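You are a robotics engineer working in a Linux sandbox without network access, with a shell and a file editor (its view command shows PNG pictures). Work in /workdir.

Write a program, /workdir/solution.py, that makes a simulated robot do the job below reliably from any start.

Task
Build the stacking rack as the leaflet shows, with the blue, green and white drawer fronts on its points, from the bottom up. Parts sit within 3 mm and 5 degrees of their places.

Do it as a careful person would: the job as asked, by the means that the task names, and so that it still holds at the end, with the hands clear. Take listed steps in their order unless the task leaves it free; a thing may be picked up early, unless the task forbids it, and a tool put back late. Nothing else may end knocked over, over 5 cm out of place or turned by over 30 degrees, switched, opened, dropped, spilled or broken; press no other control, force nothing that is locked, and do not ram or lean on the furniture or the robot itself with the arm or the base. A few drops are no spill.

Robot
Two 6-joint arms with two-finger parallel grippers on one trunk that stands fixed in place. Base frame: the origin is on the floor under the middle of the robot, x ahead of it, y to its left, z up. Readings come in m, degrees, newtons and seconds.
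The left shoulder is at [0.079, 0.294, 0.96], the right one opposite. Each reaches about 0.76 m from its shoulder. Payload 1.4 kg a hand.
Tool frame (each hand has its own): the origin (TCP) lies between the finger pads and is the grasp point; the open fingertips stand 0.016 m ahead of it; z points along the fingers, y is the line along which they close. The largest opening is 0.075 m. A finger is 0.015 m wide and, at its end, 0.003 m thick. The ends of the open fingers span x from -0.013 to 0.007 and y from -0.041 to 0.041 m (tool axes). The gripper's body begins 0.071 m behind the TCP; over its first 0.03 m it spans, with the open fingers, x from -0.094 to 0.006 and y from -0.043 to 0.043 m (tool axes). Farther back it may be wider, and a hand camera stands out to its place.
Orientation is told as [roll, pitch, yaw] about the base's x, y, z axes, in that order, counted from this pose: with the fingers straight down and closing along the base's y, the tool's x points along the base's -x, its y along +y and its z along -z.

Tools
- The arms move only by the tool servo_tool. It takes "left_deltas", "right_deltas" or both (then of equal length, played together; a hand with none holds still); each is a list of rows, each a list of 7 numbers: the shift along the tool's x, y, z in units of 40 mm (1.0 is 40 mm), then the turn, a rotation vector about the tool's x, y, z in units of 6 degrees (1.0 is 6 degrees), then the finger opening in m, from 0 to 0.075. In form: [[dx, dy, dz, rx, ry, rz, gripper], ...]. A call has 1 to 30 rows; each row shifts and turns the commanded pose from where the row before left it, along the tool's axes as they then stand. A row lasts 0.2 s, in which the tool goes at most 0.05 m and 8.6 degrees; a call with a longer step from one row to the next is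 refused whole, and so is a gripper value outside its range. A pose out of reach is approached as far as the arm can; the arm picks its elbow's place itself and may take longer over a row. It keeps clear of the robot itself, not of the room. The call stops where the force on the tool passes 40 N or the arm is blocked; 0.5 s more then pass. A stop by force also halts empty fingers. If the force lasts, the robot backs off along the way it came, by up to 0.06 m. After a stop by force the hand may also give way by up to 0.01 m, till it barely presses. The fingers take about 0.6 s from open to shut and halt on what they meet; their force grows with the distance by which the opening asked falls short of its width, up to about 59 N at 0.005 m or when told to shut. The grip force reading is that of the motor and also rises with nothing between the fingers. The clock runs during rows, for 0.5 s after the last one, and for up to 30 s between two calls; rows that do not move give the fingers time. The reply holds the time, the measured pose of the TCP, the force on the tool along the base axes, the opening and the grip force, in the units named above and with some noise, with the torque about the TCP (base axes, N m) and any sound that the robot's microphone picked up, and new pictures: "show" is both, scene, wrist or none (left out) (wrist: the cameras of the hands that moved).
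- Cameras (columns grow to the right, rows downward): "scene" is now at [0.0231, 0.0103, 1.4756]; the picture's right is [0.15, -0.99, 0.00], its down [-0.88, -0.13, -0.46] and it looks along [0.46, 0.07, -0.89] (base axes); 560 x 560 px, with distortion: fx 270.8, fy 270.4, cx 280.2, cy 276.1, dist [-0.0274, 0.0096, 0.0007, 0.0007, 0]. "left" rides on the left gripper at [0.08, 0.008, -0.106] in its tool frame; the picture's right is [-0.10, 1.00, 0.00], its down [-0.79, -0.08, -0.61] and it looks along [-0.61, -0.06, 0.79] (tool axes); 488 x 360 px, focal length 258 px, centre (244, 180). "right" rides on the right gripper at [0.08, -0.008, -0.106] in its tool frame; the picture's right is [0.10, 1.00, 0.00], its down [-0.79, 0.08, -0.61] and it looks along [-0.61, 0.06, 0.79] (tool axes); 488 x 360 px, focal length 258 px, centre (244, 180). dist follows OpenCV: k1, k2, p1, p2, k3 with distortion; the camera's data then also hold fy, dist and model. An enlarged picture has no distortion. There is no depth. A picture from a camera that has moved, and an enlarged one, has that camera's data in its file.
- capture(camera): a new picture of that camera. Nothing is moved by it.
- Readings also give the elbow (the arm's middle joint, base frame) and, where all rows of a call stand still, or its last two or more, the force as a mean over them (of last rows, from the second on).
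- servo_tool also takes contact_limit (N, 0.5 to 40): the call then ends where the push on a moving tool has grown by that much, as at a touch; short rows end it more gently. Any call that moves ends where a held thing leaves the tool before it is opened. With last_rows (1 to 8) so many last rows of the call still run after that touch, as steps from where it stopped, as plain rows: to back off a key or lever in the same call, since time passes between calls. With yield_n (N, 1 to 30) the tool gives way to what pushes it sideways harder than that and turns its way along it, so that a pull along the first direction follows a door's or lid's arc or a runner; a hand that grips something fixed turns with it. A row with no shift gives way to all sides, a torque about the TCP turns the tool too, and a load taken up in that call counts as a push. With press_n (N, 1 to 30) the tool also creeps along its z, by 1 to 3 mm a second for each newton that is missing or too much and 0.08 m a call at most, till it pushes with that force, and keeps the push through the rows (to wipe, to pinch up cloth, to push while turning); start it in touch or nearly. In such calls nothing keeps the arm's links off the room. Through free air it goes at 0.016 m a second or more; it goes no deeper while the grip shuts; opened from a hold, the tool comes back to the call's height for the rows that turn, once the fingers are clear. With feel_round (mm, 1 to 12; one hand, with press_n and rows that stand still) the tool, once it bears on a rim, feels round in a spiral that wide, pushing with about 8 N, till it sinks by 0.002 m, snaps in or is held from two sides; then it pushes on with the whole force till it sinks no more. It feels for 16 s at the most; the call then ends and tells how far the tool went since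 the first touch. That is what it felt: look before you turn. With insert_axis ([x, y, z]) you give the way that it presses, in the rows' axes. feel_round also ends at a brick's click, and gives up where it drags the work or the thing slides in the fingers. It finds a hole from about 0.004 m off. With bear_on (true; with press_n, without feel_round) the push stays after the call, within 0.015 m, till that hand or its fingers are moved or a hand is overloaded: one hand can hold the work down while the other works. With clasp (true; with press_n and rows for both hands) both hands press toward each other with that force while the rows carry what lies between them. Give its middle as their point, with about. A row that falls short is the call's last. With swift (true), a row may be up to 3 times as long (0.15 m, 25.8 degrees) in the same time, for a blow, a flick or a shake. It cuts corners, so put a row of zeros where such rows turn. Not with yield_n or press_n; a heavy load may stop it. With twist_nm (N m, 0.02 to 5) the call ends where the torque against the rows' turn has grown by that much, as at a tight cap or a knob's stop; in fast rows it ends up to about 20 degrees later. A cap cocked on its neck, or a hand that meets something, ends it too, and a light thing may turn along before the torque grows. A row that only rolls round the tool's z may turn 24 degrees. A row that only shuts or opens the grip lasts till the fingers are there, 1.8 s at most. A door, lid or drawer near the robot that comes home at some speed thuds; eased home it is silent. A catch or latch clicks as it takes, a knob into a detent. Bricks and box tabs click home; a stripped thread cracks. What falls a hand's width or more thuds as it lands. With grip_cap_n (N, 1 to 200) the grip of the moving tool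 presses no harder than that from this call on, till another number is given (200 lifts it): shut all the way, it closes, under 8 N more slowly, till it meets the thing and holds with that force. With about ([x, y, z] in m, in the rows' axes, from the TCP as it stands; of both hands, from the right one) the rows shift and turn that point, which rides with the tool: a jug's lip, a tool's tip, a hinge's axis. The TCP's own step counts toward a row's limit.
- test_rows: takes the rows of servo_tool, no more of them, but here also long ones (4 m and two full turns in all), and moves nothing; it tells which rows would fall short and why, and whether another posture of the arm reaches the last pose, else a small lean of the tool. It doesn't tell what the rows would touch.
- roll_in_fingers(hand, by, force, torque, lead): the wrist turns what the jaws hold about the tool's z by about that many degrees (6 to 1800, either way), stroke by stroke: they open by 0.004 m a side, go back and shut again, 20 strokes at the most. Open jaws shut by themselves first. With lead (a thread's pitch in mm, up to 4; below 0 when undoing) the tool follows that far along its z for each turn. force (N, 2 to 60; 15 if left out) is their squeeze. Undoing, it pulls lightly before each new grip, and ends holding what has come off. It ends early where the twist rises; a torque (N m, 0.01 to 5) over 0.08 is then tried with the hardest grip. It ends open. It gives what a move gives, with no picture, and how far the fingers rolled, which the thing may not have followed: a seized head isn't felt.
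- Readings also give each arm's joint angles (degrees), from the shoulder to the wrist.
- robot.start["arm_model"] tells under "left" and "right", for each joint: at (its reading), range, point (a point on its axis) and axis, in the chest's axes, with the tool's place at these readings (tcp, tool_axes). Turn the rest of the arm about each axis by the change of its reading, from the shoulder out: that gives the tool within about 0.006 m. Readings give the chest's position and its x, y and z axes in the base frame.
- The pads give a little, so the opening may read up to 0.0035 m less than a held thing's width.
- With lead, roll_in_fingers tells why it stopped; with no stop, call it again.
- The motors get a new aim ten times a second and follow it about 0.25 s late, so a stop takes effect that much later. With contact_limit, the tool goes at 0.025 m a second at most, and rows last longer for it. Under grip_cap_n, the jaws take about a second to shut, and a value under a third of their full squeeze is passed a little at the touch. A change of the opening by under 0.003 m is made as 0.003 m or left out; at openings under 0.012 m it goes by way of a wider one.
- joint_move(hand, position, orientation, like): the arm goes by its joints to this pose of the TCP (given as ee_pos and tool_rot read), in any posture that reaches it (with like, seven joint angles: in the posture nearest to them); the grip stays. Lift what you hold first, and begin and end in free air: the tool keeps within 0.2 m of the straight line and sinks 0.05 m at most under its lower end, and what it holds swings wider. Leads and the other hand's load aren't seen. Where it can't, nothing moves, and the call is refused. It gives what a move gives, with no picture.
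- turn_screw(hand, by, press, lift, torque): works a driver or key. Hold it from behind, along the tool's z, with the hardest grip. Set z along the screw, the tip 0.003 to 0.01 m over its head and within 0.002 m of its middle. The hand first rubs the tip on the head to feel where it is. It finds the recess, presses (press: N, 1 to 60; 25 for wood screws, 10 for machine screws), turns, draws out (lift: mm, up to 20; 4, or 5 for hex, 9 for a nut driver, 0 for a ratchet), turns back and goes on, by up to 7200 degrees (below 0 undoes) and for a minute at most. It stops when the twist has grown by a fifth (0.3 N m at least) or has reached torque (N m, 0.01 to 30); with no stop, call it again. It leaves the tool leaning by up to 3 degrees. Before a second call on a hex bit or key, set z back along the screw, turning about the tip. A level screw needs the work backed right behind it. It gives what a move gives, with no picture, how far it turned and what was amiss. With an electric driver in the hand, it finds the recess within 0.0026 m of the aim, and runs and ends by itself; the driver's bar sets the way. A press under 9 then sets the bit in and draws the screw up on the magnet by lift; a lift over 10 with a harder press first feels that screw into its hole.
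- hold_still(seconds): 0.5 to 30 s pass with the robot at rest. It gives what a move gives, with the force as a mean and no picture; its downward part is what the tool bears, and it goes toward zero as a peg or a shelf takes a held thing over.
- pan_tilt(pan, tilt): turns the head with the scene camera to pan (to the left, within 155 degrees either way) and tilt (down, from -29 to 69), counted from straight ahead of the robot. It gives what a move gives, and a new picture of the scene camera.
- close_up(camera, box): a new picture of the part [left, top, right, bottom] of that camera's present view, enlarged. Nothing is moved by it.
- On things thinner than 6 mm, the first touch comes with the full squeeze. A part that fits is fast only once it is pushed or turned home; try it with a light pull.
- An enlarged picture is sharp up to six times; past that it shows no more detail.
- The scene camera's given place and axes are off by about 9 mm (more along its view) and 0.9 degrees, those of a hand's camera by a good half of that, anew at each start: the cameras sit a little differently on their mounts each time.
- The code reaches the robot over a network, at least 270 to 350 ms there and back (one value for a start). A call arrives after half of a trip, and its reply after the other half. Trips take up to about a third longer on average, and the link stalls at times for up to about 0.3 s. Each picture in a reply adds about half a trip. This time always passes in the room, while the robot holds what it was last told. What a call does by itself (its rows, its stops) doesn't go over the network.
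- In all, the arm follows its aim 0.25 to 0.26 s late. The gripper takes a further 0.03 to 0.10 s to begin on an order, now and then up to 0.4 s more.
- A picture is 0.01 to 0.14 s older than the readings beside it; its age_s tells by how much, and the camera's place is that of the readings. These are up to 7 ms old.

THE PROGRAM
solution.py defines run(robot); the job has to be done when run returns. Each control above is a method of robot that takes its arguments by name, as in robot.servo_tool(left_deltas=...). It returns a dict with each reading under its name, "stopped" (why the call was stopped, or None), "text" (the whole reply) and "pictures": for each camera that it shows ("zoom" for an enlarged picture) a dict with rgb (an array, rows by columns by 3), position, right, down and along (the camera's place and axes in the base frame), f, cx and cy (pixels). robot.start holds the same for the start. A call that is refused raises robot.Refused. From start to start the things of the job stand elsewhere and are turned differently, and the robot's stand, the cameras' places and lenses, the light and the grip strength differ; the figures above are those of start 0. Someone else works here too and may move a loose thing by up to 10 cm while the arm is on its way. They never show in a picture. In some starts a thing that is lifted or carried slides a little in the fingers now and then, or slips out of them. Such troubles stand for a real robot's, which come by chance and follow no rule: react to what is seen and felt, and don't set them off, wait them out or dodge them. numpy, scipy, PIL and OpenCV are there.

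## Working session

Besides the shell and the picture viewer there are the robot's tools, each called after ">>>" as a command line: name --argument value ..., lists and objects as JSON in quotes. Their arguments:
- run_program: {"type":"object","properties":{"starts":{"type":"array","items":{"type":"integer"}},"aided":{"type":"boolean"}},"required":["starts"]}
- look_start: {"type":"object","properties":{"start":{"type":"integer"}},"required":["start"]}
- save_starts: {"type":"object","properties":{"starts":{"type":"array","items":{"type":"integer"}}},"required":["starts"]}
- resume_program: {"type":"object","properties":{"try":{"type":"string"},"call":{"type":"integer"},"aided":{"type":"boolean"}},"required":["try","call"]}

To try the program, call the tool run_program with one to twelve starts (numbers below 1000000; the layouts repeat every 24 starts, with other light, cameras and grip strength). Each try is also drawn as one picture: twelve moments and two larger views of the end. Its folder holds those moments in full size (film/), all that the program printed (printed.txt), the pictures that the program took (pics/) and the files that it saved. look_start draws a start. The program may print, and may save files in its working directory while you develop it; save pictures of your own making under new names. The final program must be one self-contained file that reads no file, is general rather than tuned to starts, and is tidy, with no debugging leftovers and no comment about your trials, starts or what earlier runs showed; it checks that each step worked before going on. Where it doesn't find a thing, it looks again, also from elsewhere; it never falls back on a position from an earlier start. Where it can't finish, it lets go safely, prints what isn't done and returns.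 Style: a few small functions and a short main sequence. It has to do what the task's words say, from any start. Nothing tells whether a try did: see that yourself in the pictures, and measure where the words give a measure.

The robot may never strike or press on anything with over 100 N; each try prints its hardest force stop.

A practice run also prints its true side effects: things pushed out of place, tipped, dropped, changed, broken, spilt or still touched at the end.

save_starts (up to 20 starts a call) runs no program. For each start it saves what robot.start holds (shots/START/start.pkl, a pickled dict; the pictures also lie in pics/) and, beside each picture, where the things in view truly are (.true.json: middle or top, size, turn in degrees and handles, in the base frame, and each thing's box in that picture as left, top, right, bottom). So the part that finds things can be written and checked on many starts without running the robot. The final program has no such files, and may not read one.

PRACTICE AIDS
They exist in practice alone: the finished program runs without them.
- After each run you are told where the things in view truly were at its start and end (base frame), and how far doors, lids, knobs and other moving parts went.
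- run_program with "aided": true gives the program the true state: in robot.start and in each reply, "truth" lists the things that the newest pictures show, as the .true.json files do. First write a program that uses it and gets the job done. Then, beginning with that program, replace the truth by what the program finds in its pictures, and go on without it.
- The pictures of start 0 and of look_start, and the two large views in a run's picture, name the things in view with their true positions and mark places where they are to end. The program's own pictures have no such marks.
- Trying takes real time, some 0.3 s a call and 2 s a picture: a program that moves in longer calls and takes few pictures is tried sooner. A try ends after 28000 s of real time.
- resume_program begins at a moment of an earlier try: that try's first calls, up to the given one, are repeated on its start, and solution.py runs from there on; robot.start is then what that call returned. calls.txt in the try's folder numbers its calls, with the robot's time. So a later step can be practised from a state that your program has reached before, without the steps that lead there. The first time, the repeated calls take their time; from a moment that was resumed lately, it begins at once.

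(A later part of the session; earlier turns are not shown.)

>>> run_program --starts '[408,409,410,411,412,413,414,415,416,417,418,419]' --aided true

```text
start 408: the program ran to its end; ended at 1488 s after 616 calls; force stops 0; side effects: none; picture: runs/055_start408/film.png
truly, at the start (base frame, m): rack base middle [0.588, 0.299, 0.764], turned -93.0 degrees; pointed rail middle [0.446, 0.032, 0.751], turned 77.0 degrees; pointed rail middle [0.564, -0.056, 0.751], turned -94.0 degrees; blue slab front middle [0.524, 0.576, 0.761], turned -86.0 degrees; rack post middle [0.37, -0.079, 0.785], turned -122.0 degrees; rack post middle [0.426, -0.054, 0.785], turned -61.0 degrees; rack post middle [0.517, -0.158, 0.785], turned -93.0 degrees; rack post middle [0.627, -0.151, 0.785], turned -101.0 degrees; pointed rail middle [0.486, 0.101, 0.751], turned -90.0 degrees; pointed rail middle [0.446, -0.306, 0.751], turned 77.0 degrees; green slab front middle [0.655, 0.57, 0.761], turned -84.0 degrees; rack post middle [0.404, -0.131, 0.785], turned -107.0 degrees; rack post middle [0.465, -0.166, 0.785], turned -115.0 degrees; rack post middle [0.507, -0.206, 0.785], turned -89.0 degrees; rack post middle [0.653, -0.212, 0.785], turned -54.0 degrees; pointed rail middle [0.765, 0.176, 0.751], turned 44.0 degrees
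truly, at the end (base frame, m): rack base middle [0.503, 0.356, 0.764], turned -138.0 degrees; pointed rail middle [0.44, 0.299, 0.771], turned 42.0 degrees; pointed rail middle [0.566, 0.413, 0.845], turned -138.0 degrees; blue slab front middle [0.502, 0.356, 0.803], turned -138.0 degrees; rack post middle [0.523, 0.46, 0.817], turned 102.0 degrees; rack post middle [0.608, 0.365, 0.891], turned -97.0 degrees; rack post middle [0.483, 0.251, 0.891], turned -44.0 degrees; pointed rail middle [0.566, 0.413, 0.771], turned -138.0 degrees; pointed rail middle [0.439, 0.299, 0.919], turned -138.0 degrees; green slab front middle [0.503, 0.356, 0.877], turned -138.0 degrees; rack post middle [0.483, 0.251, 0.817], turned -105.0 degrees; rack post middle [0.397, 0.346, 0.817], turned 26.0 degrees; rack post middle [0.523, 0.46, 0.891], turned 45.0 degrees; rack post middle [0.397, 0.346, 0.891], turned 113.0 degrees; pointed rail middle [0.44, 0.299, 0.845], turned 42.0 degrees; pointed rail middle [0.565, 0.413, 0.919], turned 42.0 degrees
[49] the tie is not where it was expected.
[65] the left arm fell short: stopped in row 8 (left hand): the held thing 
[616] The rack is built.

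start 409: the program ran to its end; ended at 1208 s after 481 calls; force stops 0; side effects: none; picture: runs/055_start409/film.png
truly, at the start (base frame, m): rack base middle [0.511, 0.203, 0.764], turned -97.0 degrees; pointed rail middle [0.293, -0.057, 0.751], turned 139.0 degrees; pointed rail middle [0.404, -0.068, 0.751], turned -3.0 degrees; blue slab front middle [0.429, 0.494, 0.761], turned -91.0 degrees; rack post middle [0.303, -0.165, 0.785], turned -85.0 degrees; rack post middle [0.386, -0.187, 0.785], turned -84.0 degrees; rack post middle [0.559, -0.199, 0.785], turned -91.0 degrees; rack post middle [0.475, -0.213, 0.785], turned -57.0 degrees; pointed rail middle [0.522, -0.346, 0.751], turned 36.0 degrees; pointed rail middle [0.473, -0.036, 0.751], turned -2.0 degrees; green slab front middle [0.579, 0.534, 0.761], turned -91.0 degrees; rack post middle [0.259, -0.22, 0.785], turned -106.0 degrees; rack post middle [0.314, -0.286, 0.785], turned -72.0 degrees; rack post middle [0.373, -0.289, 0.785], turned -110.0 degrees; rack post middle [0.4, -0.242, 0.785], turned -75.0 degrees; pointed rail middle [0.531, -0.071, 0.751], turned 175.0 degrees
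truly, at the end (base frame, m): rack base middle [0.383, 0.169, 0.764], turned -84.0 degrees; pointed rail middle [0.375, 0.253, 0.771], turned -85.0 degrees; pointed rail middle [0.392, 0.084, 0.771], turned 96.0 degrees; blue slab front middle [0.382, 0.168, 0.803], turned -84.0 degrees; rack post middle [0.455, 0.091, 0.817], turned -7.0 degrees; rack post middle [0.311, 0.247, 0.817], turned -106.0 degrees; rack post middle [0.455, 0.09, 0.891], turned -71.0 degrees; rack post middle [0.328, 0.078, 0.817], turned 87.0 degrees; pointed rail middle [0.392, 0.084, 0.919], turned 96.0 degrees; pointed rail middle [0.392, 0.085, 0.845], turned -84.0 degrees; green slab front middle [0.383, 0.169, 0.877], turned -84.0 degrees; rack post middle [0.311, 0.247, 0.891], turned -79.0 degrees; rack post middle [0.328, 0.078, 0.891], turned -55.0 degrees; pointed rail middle [0.375, 0.253, 0.845], turned -84.0 degrees; pointed rail middle [0.375, 0.253, 0.919], turned -84.0 degrees; white slab front middle [0.384, 0.168, 0.951], turned -83.0 degrees
[46] the base is not where it was expected.
[481] The rack is built.

start 410: the program ran to its end; ended at 1419 s after 580 calls; force stops 0; side effects: none; picture: runs/055_start410/film.png
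truly, at the start (base frame, m): rack base middle [0.51, 0.265, 0.764], turned -91.0 degrees; pointed rail middle [0.337, -0.011, 0.751], turned -1.0 degrees; pointed rail middle [0.441, 0.049, 0.751], turned 12.0 degrees; blue slab front middle [0.473, 0.554, 0.761], turned -89.0 degrees; rack post middle [0.451, -0.068, 0.785], turned -108.0 degrees; rack post middle [0.376, -0.139, 0.785], turned -107.0 degrees; rack post middle [0.46, -0.132, 0.785], turned -86.0 degrees; rack post middle [0.602, -0.062, 0.785], turned -119.0 degrees; pointed rail middle [0.702, 0.044, 0.751], turned -6.0 degrees; pointed rail middle [0.503, 0.033, 0.751], turned 2.0 degrees; green slab front middle [0.624, 0.575, 0.761], turned -86.0 degrees; rack post middle [0.297, -0.127, 0.785], turned -103.0 degrees; rack post middle [0.426, -0.243, 0.785], turned -69.0 degrees; rack post middle [0.626, -0.135, 0.785], turned -101.0 degrees; rack post middle [0.536, -0.209, 0.785], turned -67.0 degrees; pointed rail middle [0.613, 0.054, 0.751], turned -1.0 degrees
truly, at the end (base frame, m): rack base middle [0.504, 0.365, 0.764], turned -136.0 degrees; pointed rail middle [0.566, 0.424, 0.771], turned 44.0 degrees; pointed rail middle [0.565, 0.424, 0.845], turned 44.0 degrees; blue slab front middle [0.503, 0.365, 0.803], turned -136.0 degrees; rack post middle [0.521, 0.47, 0.817], turned 41.0 degrees; rack post middle [0.487, 0.26, 0.817], turned -106.0 degrees; rack post middle [0.398, 0.352, 0.817], turned 48.0 degrees; rack post middle [0.609, 0.377, 0.891], turned -134.0 degrees; pointed rail middle [0.565, 0.423, 0.919], turned 44.0 degrees; pointed rail middle [0.443, 0.306, 0.771], turned 44.0 degrees; green slab front middle [0.503, 0.364, 0.877], turned -136.0 degrees;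 rack post middle [0.521, 0.47, 0.891], turned 69.0 degrees; rack post middle [0.398, 0.352, 0.891], turned -116.0 degrees; rack post middle [0.487, 0.259, 0.891], turned -66.0 degrees; pointed rail middle [0.442, 0.306, 0.845], turned 44.0 degrees; pointed rail middle [0.443, 0.306, 0.919], turned 44.0 degrees
[580] The rack is built.

start 411: the program ran to its end; ended at 1195 s after 501 calls; force stops 0; side effects: none; picture: runs/055_start411/film.png
truly, at the start (base frame, m): rack base middle [0.495, 0.3, 0.764], turned -90.0 degrees; pointed rail middle [0.356, 0.051, 0.751], turned 19.0 degrees; pointed rail middle [0.286, -0.004, 0.751], turned 1.0 degrees; blue slab front middle [0.479, 0.636, 0.761], turned -87.0 degrees; rack post middle [0.344, -0.107, 0.785], turned -118.0 degrees; rack post middle [0.446, -0.108, 0.785], turned -99.0 degrees; rack post middle [0.509, -0.094, 0.785], turned -107.0 degrees; rack post middle [0.558, -0.102, 0.785], turned -77.0 degrees; pointed rail middle [0.457, 0.013, 0.751], turned 156.0 degrees; pointed rail middle [0.75, 0.241, 0.751], turned -112.0 degrees; green slab front middle [0.62, 0.657, 0.761], turned -101.0 degrees; rack post middle [0.35, -0.172, 0.785], turned -80.0 degrees; rack post middle [0.491, -0.198, 0.785], turned -86.0 degrees; rack post middle [0.618, -0.15, 0.785], turned -67.0 degrees; rack post middle [0.569, -0.163, 0.785], turned -77.0 degrees; pointed rail middle [0.549, 0.037, 0.751], turned 169.0 degrees
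truly, at the end (base frame, m): rack base middle [0.412, 0.248, 0.764], turned -44.0 degrees; pointed rail middle [0.473, 0.188, 0.771], turned 136.0 degrees; pointed rail middle [0.351, 0.307, 0.771], turned 136.0 degrees; blue slab front middle [0.411, 0.247, 0.803], turned -44.0 degrees; rack post middle [0.306, 0.261, 0.817], turned -155.0 degrees; rack post middle [0.518, 0.234, 0.891], turned 13.0 degrees; pointed rail middle [0.473, 0.188, 0.845], turned -44.0 degrees; pointed rail middle [0.351, 0.307, 0.919], turned -44.0 degrees; green slab front middle [0.413, 0.248, 0.877], turned -44.0 degrees; rack post middle [0.428, 0.143, 0.817], turned -138.0 degrees; rack post middle [0.306, 0.261, 0.891], turned 7.0 degrees; rack post middle [0.428, 0.143, 0.891], turned -45.0 degrees; pointed rail middle [0.351, 0.307, 0.845], turned -44.0 degrees; pointed rail middle [0.473, 0.188, 0.919], turned -45.0 degrees; white slab front middle [0.413, 0.248, 0.951], turned -45.0 degrees; tie bar middle [0.457, 0.293, 0.926], turned -44.0 degrees
[501] The rack is built.

start 412: the program ran to its end; ended at 1185 s after 501 calls; force stops 0; side effects: none; picture: runs/055_start412/film.png
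truly, at the start (base frame, m): rack base middle [0.57, 0.265, 0.764], turned 2.0 degrees; pointed rail middle [0.325, 0.021, 0.751], turned 6.0 degrees; pointed rail middle [0.396, 0.04, 0.751], turned 1.0 degrees; blue slab front middle [0.472, 0.659, 0.761], turned -87.0 degrees; rack post middle [0.339, -0.092, 0.785], turned -86.0 degrees; rack post middle [0.407, -0.104, 0.785], turned -94.0 degrees; rack post middle [0.544, 0.013, 0.785], turned -88.0 degrees; rack post middle [0.59, 0.026, 0.785], turned -115.0 degrees; pointed rail middle [0.452, -0.004, 0.751], turned -2.0 degrees; pointed rail middle [0.5, 0.018, 0.751], turned -2.0 degrees; green slab front middle [0.615, 0.64, 0.761], turned -74.0 degrees; rack post middle [0.363, -0.19, 0.785], turned -90.0 degrees; rack post middle [0.41, -0.195, 0.785], turned -115.0 degrees; rack post middle [0.537, -0.095, 0.785], turned -100.0 degrees; rack post middle [0.496, -0.166, 0.785], turned -94.0 degrees; pointed rail middle [0.739, 0.092, 0.751], turned -130.0 degrees
truly, at the end (base frame, m): rack base middle [0.495, 0.253, 0.764], turned 27.0 degrees; pointed rail middle [0.571, 0.29, 0.771], turned 27.0 degrees; pointed rail middle [0.419, 0.215, 0.771], turned 26.0 degrees; blue slab front middle [0.495, 0.254, 0.803], turned -153.0 degrees; rack post middle [0.543, 0.348, 0.817], turned 35.0 degrees; rack post middle [0.448, 0.157, 0.817], turned -139.0 degrees; rack post middle [0.6, 0.233, 0.891], turned -130.0 degrees; pointed rail middle [0.419, 0.214, 0.845], turned 27.0 degrees; pointed rail middle [0.572, 0.29, 0.845], turned 26.0 degrees; green slab front middle [0.496, 0.253, 0.877], turned -154.0 degrees; rack post middle [0.391, 0.272, 0.817], turned 28.0 degrees; rack post middle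 [0.543, 0.348, 0.891], turned 17.0 degrees; rack post middle [0.448, 0.157, 0.891], turned -116.0 degrees; rack post middle [0.39, 0.272, 0.891], turned 21.0 degrees; pointed rail middle [0.572, 0.291, 0.919], turned -153.0 degrees; pointed rail middle [0.419, 0.214, 0.919], turned -153.0 degrees
[501] The rack is built.

start 413: the program ran to its end; ended at 1292 s after 551 calls; force stops 0; side effects: none; picture: runs/055_start413/film.png
truly, at the start (base frame, m): rack base middle [0.502, 0.299, 0.764], turned -92.0 degrees; pointed rail middle [0.316, 0.012, 0.751], turned 18.0 degrees; pointed rail middle [0.398, 0.024, 0.751], turned -4.0 degrees; blue slab front middle [0.492, 0.664, 0.761], turned -102.0 degrees; rack post middle [0.349, -0.108, 0.785], turned -88.0 degrees; rack post middle [0.481, -0.046, 0.785], turned -100.0 degrees; rack post middle [0.43, -0.092, 0.785], turned -75.0 degrees; rack post middle [0.549, -0.1, 0.785], turned -105.0 degrees; pointed rail middle [0.549, 0.082, 0.751], turned 29.0 degrees; pointed rail middle [0.352, -0.157, 0.751], turned 84.0 degrees; green slab front middle [0.642, 0.654, 0.761], turned -85.0 degrees; rack post middle [0.412, -0.208, 0.785], turned -87.0 degrees; rack post middle [0.487, -0.208, 0.785], turned -86.0 degrees; rack post middle [0.494, -0.118, 0.785], turned -58.0 degrees; rack post middle [0.573, -0.148, 0.785], turned -115.0 degrees; pointed rail middle [0.761, 0.082, 0.751], turned -65.0 degrees
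truly, at the end (base frame, m): rack base middle [0.468, 0.366, 0.764], turned -127.0 degrees; pointed rail middle [0.52, 0.434, 0.771], turned 53.0 degrees; pointed rail middle [0.417, 0.298, 0.771], turned 53.0 degrees; blue slab front middle [0.467, 0.365, 0.803], turned -127.0 degrees; rack post middle [0.468, 0.26, 0.817], turned -105.0 degrees; rack post middle [0.469, 0.472, 0.817], turned 80.0 degrees; rack post middle [0.469, 0.472, 0.891], turned 26.0 degrees; pointed rail middle [0.52, 0.434, 0.845], turned 53.0 degrees; pointed rail middle [0.417, 0.299, 0.845], turned 52.0 degrees; green slab front middle [0.468, 0.367, 0.877], turned -127.0 degrees; rack post middle [0.468, 0.259, 0.891], turned -76.0 degrees; rack post middle [0.366, 0.337, 0.817], turned 86.0 degrees; rack post middle [0.366, 0.337, 0.891], turned 14.0 degrees; pointed rail middle [0.418, 0.298, 0.919], turned -127.0 degrees; pointed rail middle [0.52, 0.434, 0.919], turned -127.0 degrees; white slab front middle [0.47, 0.366, 0.951], turned 54.0 degrees
[551] The rack is built.

start 414: the program ran to its end; ended at 1268 s after 506 calls; force stops 0; side effects: none; picture: runs/055_start414/film.png
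truly, at the start (base frame, m): rack base middle [0.547, 0.224, 0.764], turned -89.0 degrees; pointed rail middle [0.362, 0.011, 0.751], turned -9.0 degrees; pointed rail middle [0.397, -0.354, 0.751], turned 127.0 degrees; blue slab front middle [0.513, 0.502, 0.761], turned -90.0 degrees; rack post middle [0.366, -0.168, 0.785], turned -110.0 degrees; rack post middle [0.551, -0.073, 0.785], turned -117.0 degrees; rack post middle [0.629, -0.059, 0.785], turned -122.0 degrees; rack post middle [0.717, -0.099, 0.785], turned -56.0 degrees; pointed rail middle [0.456, -0.027, 0.751], turned 27.0 degrees; pointed rail middle [0.673, 0.19, 0.751], turned -174.0 degrees; green slab front middle [0.635, 0.485, 0.761], turned -82.0 degrees; rack post middle [0.341, -0.256, 0.785], turned -92.0 degrees; rack post middle [0.483, -0.254, 0.785], turned -104.0 degrees; rack post middle [0.536, -0.207, 0.785], turned -102.0 degrees; rack post middle [0.742, -0.221, 0.785], turned -80.0 degrees; pointed rail middle [0.639, 0.008, 0.751], turned -77.0 degrees
truly, at the end (base frame, m): rack base middle [0.471, 0.207, 0.764], turned -53.0 degrees; pointed rail middle [0.522, 0.139, 0.771], turned 126.0 degrees; pointed rail middle [0.522, 0.139, 0.845], turned 127.0 degrees; blue slab front middle [0.472, 0.207, 0.803], turned -53.0 degrees; rack post middle [0.573, 0.177, 0.891], turned -53.0 degrees; rack post middle [0.369, 0.237, 0.891], turned 30.0 degrees; pointed rail middle [0.421, 0.275, 0.771], turned 127.0 degrees; pointed rail middle [0.421, 0.275, 0.919], turned -54.0 degrees; green slab front middle [0.471, 0.206, 0.877], turned -53.0 degrees; rack post middle [0.369, 0.237, 0.817], turned -122.0 degrees; rack post middle [0.47, 0.101, 0.891], turned -35.0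 degrees; rack post middle [0.471, 0.101, 0.817], turned -47.0 degrees; pointed rail middle [0.421, 0.275, 0.845], turned -54.0 degrees; pointed rail middle [0.522, 0.139, 0.919], turned -54.0 degrees; white slab front middle [0.472, 0.207, 0.951], turned -54.0 degrees; tie bar middle [0.523, 0.245, 0.926], turned 127.0 degrees
[506] The rack is built.

start 415: the program ran to its end; ended at 1394 s after 583 calls; force stops 0; side effects: none; picture: runs/055_start415/film.png
truly, at the start (base frame, m): rack base middle [0.498, 0.26, 0.764], turned 88.0 degrees; pointed rail middle [0.313, 0.093, 0.751], turned -5.0 degrees; pointed rail middle [0.375, 0.05, 0.751], turned 2.0 degrees; blue slab front middle [0.472, 0.613, 0.761], turned -91.0 degrees; rack post middle [0.325, -0.106, 0.785], turned -80.0 degrees; rack post middle [0.371, -0.072, 0.785], turned -82.0 degrees; rack post middle [0.482, -0.099, 0.785], turned -104.0 degrees; rack post middle [0.524, -0.096, 0.785], turned -80.0 degrees; pointed rail middle [0.442, 0.04, 0.751], turned 0.0 degrees; pointed rail middle [0.477, -0.228, 0.751], turned 97.0 degrees; green slab front middle [0.591, 0.658, 0.761], turned -89.0 degrees; rack post middle [0.38, -0.15, 0.785], turned -98.0 degrees; rack post middle [0.316, -0.174, 0.785], turned -101.0 degrees; rack post middle [0.593, -0.072, 0.785], turned -103.0 degrees; rack post middle [0.502, -0.161, 0.785], turned -106.0 degrees; pointed rail middle [0.554, 0.059, 0.751], turned -116.0 degrees
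truly, at the end (base frame, m): rack base middle [0.467, 0.327, 0.764], turned 54.0 degrees; pointed rail middle [0.518, 0.396, 0.771], turned 54.0 degrees; pointed rail middle [0.417, 0.259, 0.771], turned 54.0 degrees; blue slab front middle [0.467, 0.327, 0.803], turned -126.0 degrees; rack post middle [0.466, 0.433, 0.817], turned 79.0 degrees; rack post middle [0.569, 0.357, 0.891], turned -121.0 degrees; rack post middle [0.467, 0.433, 0.891], turned 56.0 degrees; pointed rail middle [0.518, 0.396, 0.845], turned 53.0 degrees; pointed rail middle [0.518, 0.396, 0.919], turned 53.0 degrees; green slab front middle [0.467, 0.328, 0.877], turned -127.0 degrees; rack post middle [0.366, 0.296, 0.817], turned -84.0 degrees; rack post middle [0.469, 0.22, 0.817], turned -81.0 degrees; rack post middle [0.366, 0.296, 0.891], turned 6.0 degrees; rack post middle [0.469, 0.22, 0.891], turned -100.0 degrees; pointed rail middle [0.418, 0.258, 0.845], turned -126.0 degrees; pointed rail middle [0.418, 0.258, 0.919], turned 54.0 degrees
[526] the tie does not sit right.
[583] The rack is built.

start 416: the program ran to its end; ended at 1373 s after 578 calls; force stops 0; side effects: none; picture: runs/055_start416/film.png
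truly, at the start (base frame, m): rack base middle [0.738, 0.089, 0.764], turned -3.0 degrees; pointed rail middle [0.402, -0.417, 0.751], turned 78.0 degrees; pointed rail middle [0.387, -0.118, 0.751], turned 0.0 degrees; blue slab front middle [0.472, 0.465, 0.761], turned -90.0 degrees; rack post middle [0.333, -0.243, 0.785], turned -114.0 degrees; rack post middle [0.337, -0.162, 0.785], turned -97.0 degrees; rack post middle [0.439, -0.24, 0.785], turned -88.0 degrees; rack post middle [0.498, -0.203, 0.785], turned -71.0 degrees; pointed rail middle [0.487, -0.082, 0.751], turned 7.0 degrees; pointed rail middle [0.523, 0.143, 0.751], turned 173.0 degrees; green slab front middle [0.598, 0.482, 0.761], turned 100.0 degrees; rack post middle [0.373, -0.321, 0.785], turned -86.0 degrees; rack post middle [0.296, -0.289, 0.785], turned -90.0 degrees; rack post middle [0.539, -0.195, 0.785], turned -85.0 degrees; rack post middle [0.544, -0.351, 0.785], turned -76.0 degrees; pointed rail middle [0.785, -0.159, 0.751], turned 49.0 degrees
truly, at the end (base frame, m): rack base middle [0.474, 0.207, 0.764], turned 19.0 degrees; pointed rail middle [0.555, 0.234, 0.919], turned 19.0 degrees; pointed rail middle [0.555, 0.234, 0.845], turned 19.0 degrees; blue slab front middle [0.473, 0.207, 0.803], turned -161.0 degrees; rack post middle [0.534, 0.295, 0.817], turned 44.0 degrees; rack post middle [0.576, 0.174, 0.891], turned -100.0 degrees; rack post middle [0.414, 0.119, 0.817], turned -7.0 degrees; pointed rail middle [0.394, 0.18, 0.771], turned 19.0 degrees; pointed rail middle [0.555, 0.234, 0.771], turned -161.0 degrees; green slab front middle [0.474, 0.206, 0.877], turned 19.0 degrees; rack post middle [0.373, 0.24, 0.891], turned -69.0 degrees; rack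 post middle [0.535, 0.294, 0.891], turned 73.0 degrees; rack post middle [0.414, 0.119, 0.891], turned -53.0 degrees; rack post middle [0.373, 0.24, 0.817], turned -13.0 degrees; pointed rail middle [0.394, 0.18, 0.919], turned 18.0 degrees; pointed rail middle [0.394, 0.18, 0.845], turned -161.0 degrees
[578] The rack is built.

start 417: the program ran to its end; ended at 1079 s after 430 calls; force stops 0; side effects: none; picture: runs/055_start417/film.png
truly, at the start (base frame, m): rack base middle [0.519, 0.113, 0.764], turned -81.0 degrees; pointed rail middle [0.3, -0.081, 0.751], turned 3.0 degrees; pointed rail middle [0.365, -0.046, 0.751], turned 8.0 degrees; blue slab front middle [0.465, 0.417, 0.761], turned -91.0 degrees; rack post middle [0.371, -0.256, 0.785], turned -119.0 degrees; rack post middle [0.415, -0.236, 0.785], turned -79.0 degrees; rack post middle [0.5, -0.143, 0.785], turned -86.0 degrees; rack post middle [0.63, -0.194, 0.785], turned -80.0 degrees; pointed rail middle [0.43, -0.117, 0.751], turned -4.0 degrees; pointed rail middle [0.759, 0.069, 0.751], turned 142.0 degrees; green slab front middle [0.614, 0.417, 0.761], turned -106.0 degrees; rack post middle [0.317, -0.244, 0.785], turned -127.0 degrees; rack post middle [0.469, -0.23, 0.785], turned -114.0 degrees; rack post middle [0.543, -0.226, 0.785], turned -74.0 degrees; rack post middle [0.513, -0.291, 0.785], turned -91.0 degrees; pointed rail middle [0.63, -0.096, 0.751], turned 89.0 degrees
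truly, at the end (base frame, m): rack base middle [0.469, 0.128, 0.764], turned -52.0 degrees; pointed rail middle [0.522, 0.061, 0.771], turned 128.0 degrees; pointed rail middle [0.418, 0.196, 0.771], turned 128.0 degrees; blue slab front middle [0.47, 0.128, 0.803], turned -52.0 degrees; rack post middle [0.572, 0.1, 0.891], turned -23.0 degrees; rack post middle [0.472, 0.022, 0.891], turned -103.0 degrees; rack post middle [0.368, 0.157, 0.891], turned -56.0 degrees; pointed rail middle [0.418, 0.195, 0.845], turned 128.0 degrees; pointed rail middle [0.717, 0.052, 0.751], turned 140.0 degrees; green slab front middle [0.471, 0.127, 0.877], turned -52.0 degrees; rack post middle [0.367, 0.156, 0.817], turned -63.0 degrees; rack post middle [0.468, 0.235, 0.891], turned -1.0 degrees; rack post middle [0.471, 0.022, 0.817], turned -50.0 degrees; pointed rail middle [0.522, 0.061, 0.845], turned 128.0 degrees; pointed rail middle [0.522, 0.061, 0.919], turned 128.0 degrees; white slab front middle [0.336, 0.444, 0.761], turned -87.0 degrees
[265] the green front is not where it was expected.
[404] there is no room to put the tie down.
[424] Giving up: the work makes no headway.
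[430] Not fitted: rail, white front, tie, tie.

start 418: the program ran to its end; ended at 1428 s after 564 calls; force stops 0; side effects: none; picture: runs/055_start418/film.png
truly, at the start (base frame, m): rack base middle [0.508, 0.174, 0.764], turned -85.0 degrees; pointed rail middle [0.307, -0.048, 0.751], turned 179.0 degrees; pointed rail middle [0.484, -0.426, 0.751], turned -102.0 degrees; blue slab front middle [0.477, 0.497, 0.761], turned -87.0 degrees; rack post middle [0.322, -0.236, 0.785], turned -106.0 degrees; rack post middle [0.393, -0.145, 0.785], turned -54.0 degrees; rack post middle [0.57, -0.193, 0.785], turned -92.0 degrees; rack post middle [0.491, -0.236, 0.785], turned -102.0 degrees; pointed rail middle [0.442, -0.11, 0.751], turned 0.0 degrees; pointed rail middle [0.777, -0.149, 0.751], turned -158.0 degrees; green slab front middle [0.595, 0.493, 0.761], turned -90.0 degrees; rack post middle [0.324, -0.293, 0.785], turned -84.0 degrees; rack post middle [0.517, -0.189, 0.785], turned -73.0 degrees; rack post middle [0.436, -0.268, 0.785], turned -88.0 degrees; rack post middle [0.628, -0.205, 0.785], turned -103.0 degrees; pointed rail middle [0.534, -0.057, 0.751], turned -150.0 degrees
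truly, at the end (base frame, m): rack base middle [0.465, 0.207, 0.764], turned -56.0 degrees; pointed rail middle [0.513, 0.137, 0.771], turned -56.0 degrees; pointed rail middle [0.418, 0.278, 0.845], turned -56.0 degrees; blue slab front middle [0.465, 0.207, 0.803], turned -56.0 degrees; rack post middle [0.461, 0.101, 0.891], turned -73.0 degrees; rack post middle [0.46, 0.101, 0.817], turned -117.0 degrees; pointed rail middle [0.513, 0.137, 0.845], turned 124.0 degrees; pointed rail middle [0.513, 0.137, 0.919], turned -56.0 degrees; green slab front middle [0.465, 0.207, 0.877], turned -56.0 degrees; rack post middle [0.365, 0.242, 0.817], turned 22.0 degrees; rack post middle [0.566, 0.172, 0.891], turned 5.0 degrees; rack post middle [0.365, 0.242, 0.891], turned -48.0 degrees; pointed rail middle [0.418, 0.277, 0.771], turned -56.0 degrees; pointed rail middle [0.418, 0.278, 0.919], turned -56.0 degrees; white slab front middle [0.465, 0.207, 0.951], turned -56.0 degrees; tie bar middle [0.413, 0.171, 0.926], turned -56.0 degrees
[33] the tie is not where it was expected.
[564] The rack is built.

start 419: the program ran to its end; ended at 1159 s after 467 calls; force stops 0; side effects: none; picture: runs/055_start419/film.png
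truly, at the start (base frame, m): rack base middle [0.494, 0.189, 0.764], turned 119.0 degrees; pointed rail middle [0.273, -0.015, 0.751], turned -171.0 degrees; pointed rail middle [0.334, -0.06, 0.751], turned 0.0 degrees; blue slab front middle [0.425, 0.543, 0.761], turned -88.0 degrees; rack post middle [0.266, -0.181, 0.785], turned -59.0 degrees; rack post middle [0.377, -0.084, 0.785], turned -83.0 degrees; rack post middle [0.441, -0.101, 0.785], turned -119.0 degrees; rack post middle [0.454, -0.211, 0.785], turned -110.0 degrees; pointed rail middle [0.576, -0.077, 0.751], turned 64.0 degrees; pointed rail middle [0.44, -0.364, 0.751], turned 117.0 degrees; green slab front middle [0.558, 0.475, 0.761], turned -81.0 degrees; rack post middle [0.266, -0.124, 0.785], turned -91.0 degrees; rack post middle [0.358, -0.257, 0.785], turned -68.0 degrees; rack post middle [0.538, -0.19, 0.785], turned -74.0 degrees; rack post middle [0.512, -0.247, 0.785], turned -62.0 degrees; pointed rail middle [0.662, -0.22, 0.751], turned -23.0 degrees
truly, at the end (base frame, m): rack base middle [0.494, 0.189, 0.764], turned 119.0 degrees; pointed rail middle [0.535, 0.115, 0.771], turned -61.0 degrees; pointed rail middle [0.535, 0.115, 0.845], turned 119.0 degrees; blue slab front middle [0.494, 0.189, 0.803], turned -61.0 degrees; rack post middle [0.397, 0.233, 0.817], turned 177.0 degrees; pointed rail middle [0.453, 0.264, 0.771], turned 119.0 degrees; pointed rail middle [0.535, 0.115, 0.919], turned 119.0 degrees; green slab front middle [0.495, 0.19, 0.877], turned -61.0 degrees; rack post middle [0.479, 0.084, 0.817], turned -117.0 degrees; rack post middle [0.591, 0.146, 0.891], turned 34.0 degrees; rack post middle [0.479, 0.084, 0.891], turned -87.0 degrees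; rack post middle [0.397, 0.233, 0.891], turned 12.0 degrees; pointed rail middle [0.453, 0.265, 0.919], turned -61.0 degrees; pointed rail middle [0.453, 0.264, 0.845], turned -61.0 degrees; white slab front middle [0.493, 0.191, 0.951], turned 118.0 degrees; tie bar middle [0.438, 0.159, 0.926], turned -61.0 degrees
[467] The rack is built.
```

```bash
cd /workdir/dev; ./sm.sh '055*417'; ./lg.sh 055_start417 355 430 180 | grep -v " see cam" | head -60; cat ../src/i_hands.py | sed -n '/^def tow/,/^def /p'
```

```text
=== 055_start417
[30]L:ti4 >.. [44]DRAG [-0.05  0.02 -0.  ] 27  [44]L:ba0 S [77]L:ra10 >.......... [96]L:ra11 >......... S [120]L:bl1 >.... S {bl1 [-0.8 -0.2] true [-0.6 -0.8]} [142]L:po16 >.... [160]R:po15 >... [176]L:po18 >..... [195]R:po12 >.... S {bl1 [-0.6 0. ] true [-0.6 -0.8]} [218]R:ra7 >........ [237]L:ra9 >......... S {bl1 [0.4 0. ] true [-0.6 -0.8]} [263]L:gr2 [265]!! green front is not where it was expected. S <gr2 0.98/71 table [0.62 0.48 0.74] tilt 0> [273]L:gr2 >.... S {gr2 [-1.5 -0.2] true [-2. -0.9]} [298]L:po14 >.... [316]R:po17 >... [330]R:po13 >.... [346]R:po19 >.... S {gr2 [-1.5 0.1] true [-2. -0.9]} [370]R:ra8s >......... [388]R:ti5 [396]TOW RA6 [-0.03 -0.  ] [-0.14 -0.07 -0.  ]  >... [404]!! there is no room to put tie down. [406]!! there is no room to put tie down. [408]!! there is no room to put tie down. [410]!! there is no room to put tie down. [412]!! there is no room to put tie down. [414]!! there is no room to put tie down. [416]!! there is no room to put tie down. [418]!! there is no room to put tie down. [420]!! there is no room to put tie down. [422]!! there is no room to put tie down. [424]!! there is no room to put tie down. [424]!! Giving up: work makes no headway. [430]!! Not fitted: rail, white front, tie, tie. END calls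 430 cpu 71
[357] misfit 1.9 16.2
[358] misfit 1.1 24.4
[359] misfit 0.1 0.3
[359] >> release width 20.8 t=902
[362] misfit 0.1 0.9
[362] == fit done 14
[362] == inspect done 14
[362] FRONT wrist gr2 [-1.4 0.1] true [-2. -0.9]
[362] == survey done 14
[370] FRONT head gr2 [-1.5 0.1] true [-2. -0.9]
[370] offs gr2 [-1.5 0.1 0.5] po14 [-0. -0.2 -0.1] po17 [-0.3 -0.2 0.1] po13 [ 0.8 0.1 -0.3] po19 [ 0.2 0. -0. ] True
[370] == rescue done 14
[370] == fit done 14
[370] >> clasp right ra8 cost 2.9 skew 1 pitch 48 at [ 0.77 -0.22 0.74] grip [-66. 0. 19.] head 0 t=0
[379] >> put ra8 [0.52 0.07 0.91] t=946
[382] VEC [-0.2 1.8 30.3 0.5 0.2]
[382] misfit 2.3 30.5
[383] VEC [ 0. -0.4 32.3 -0.2 0.2]
[383] misfit 0.6 32.5
[384] VEC [ 0.3 -0.2 18.8 -0.1 0.1]
[384] misfit 0.4 18.9
[384] misfit 0.4 18.9
[384] misfit 0.4 18.9
[384] misfit 0.4 18.9
[384] misfit 0.4 18.9
[385] VEC [ 1.6 -0.4 0.7 -0.1 -0.6]
[385] misfit 1.7 1.4
[385] >> release width 25.0 t=964
[388] misfit 0.4 0.3
[388] == fit done 15
[388] >> clasp right ti5 cost 1.7 skew 0 pitch 48 at [0.29 0.16 0.74] grip [-80. 0. 19.] head 0 t=970
[396] >> tow ra6 [-0.03 -0. ] [-0.14 -0.07 -0. ] t=989
[396] >> put ti5 [0.66 0.01 0.77] t=989
[399] misfit 3.2 13.8
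[400] misfit 1.7 13.7
[401] misfit 1.6 -5.5
[404] !! Trouble: there is no room to put the tie down.
[406] !! Trouble: there is no room to put the tie down.
[408] !! Trouble: there is no room to put the tie down.
[410] !! Trouble: there is no room to put the tie down.
[412] !! Trouble: there is no room to put the tie down.
[414] !! Trouble: there is no room to put the tie down.
[416] !! Trouble: there is no room to put the tie down.
[418] !! Trouble: there is no room to put the tie down.
[420] !! Trouble: there is no room to put the tie down.
[422] !! Trouble: there is no room to put the tie down.
[424] !! Trouble: there is no room to put the tie down.
[424] !! Giving up: the work makes no headway.
[430] !! Not fitted: rail, white front, tie, tie.
[430] END calls 430 cpu 71
def tow(arm, rail, point, heading, way):
    """Hooks the held tie over one of the rail's points, bears down on it, and pulls the rail along the way."""
    hook = put(arm, rail, invert(rail.pose()) @ hook_pose(rail.pose(), point, heading), DESCENTS['hook'])
    tool, end = rail.pose() @ hook @ invert(arm.held.local), trail(rail.pose(), point, way, 0.16)[-1]
    arm.drive(arm.joints(shift(z=-np.linspace(0.25, 1, 4) * HOOKING) @ tool))
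    along = np.outer(np.linspace(0, 1, 2 + int(norm(way) / (6 * MM))), way)
    arm.drive(arm.joints(shift(*(along - HOOKING * Z).T) @ tool))
    rail.attach(arm.world.table, end, spread(4, 4, 0.1, 0.05, 0.05, 15), upright(end @ shift(*point)))
    arm.rise(0.055)
```

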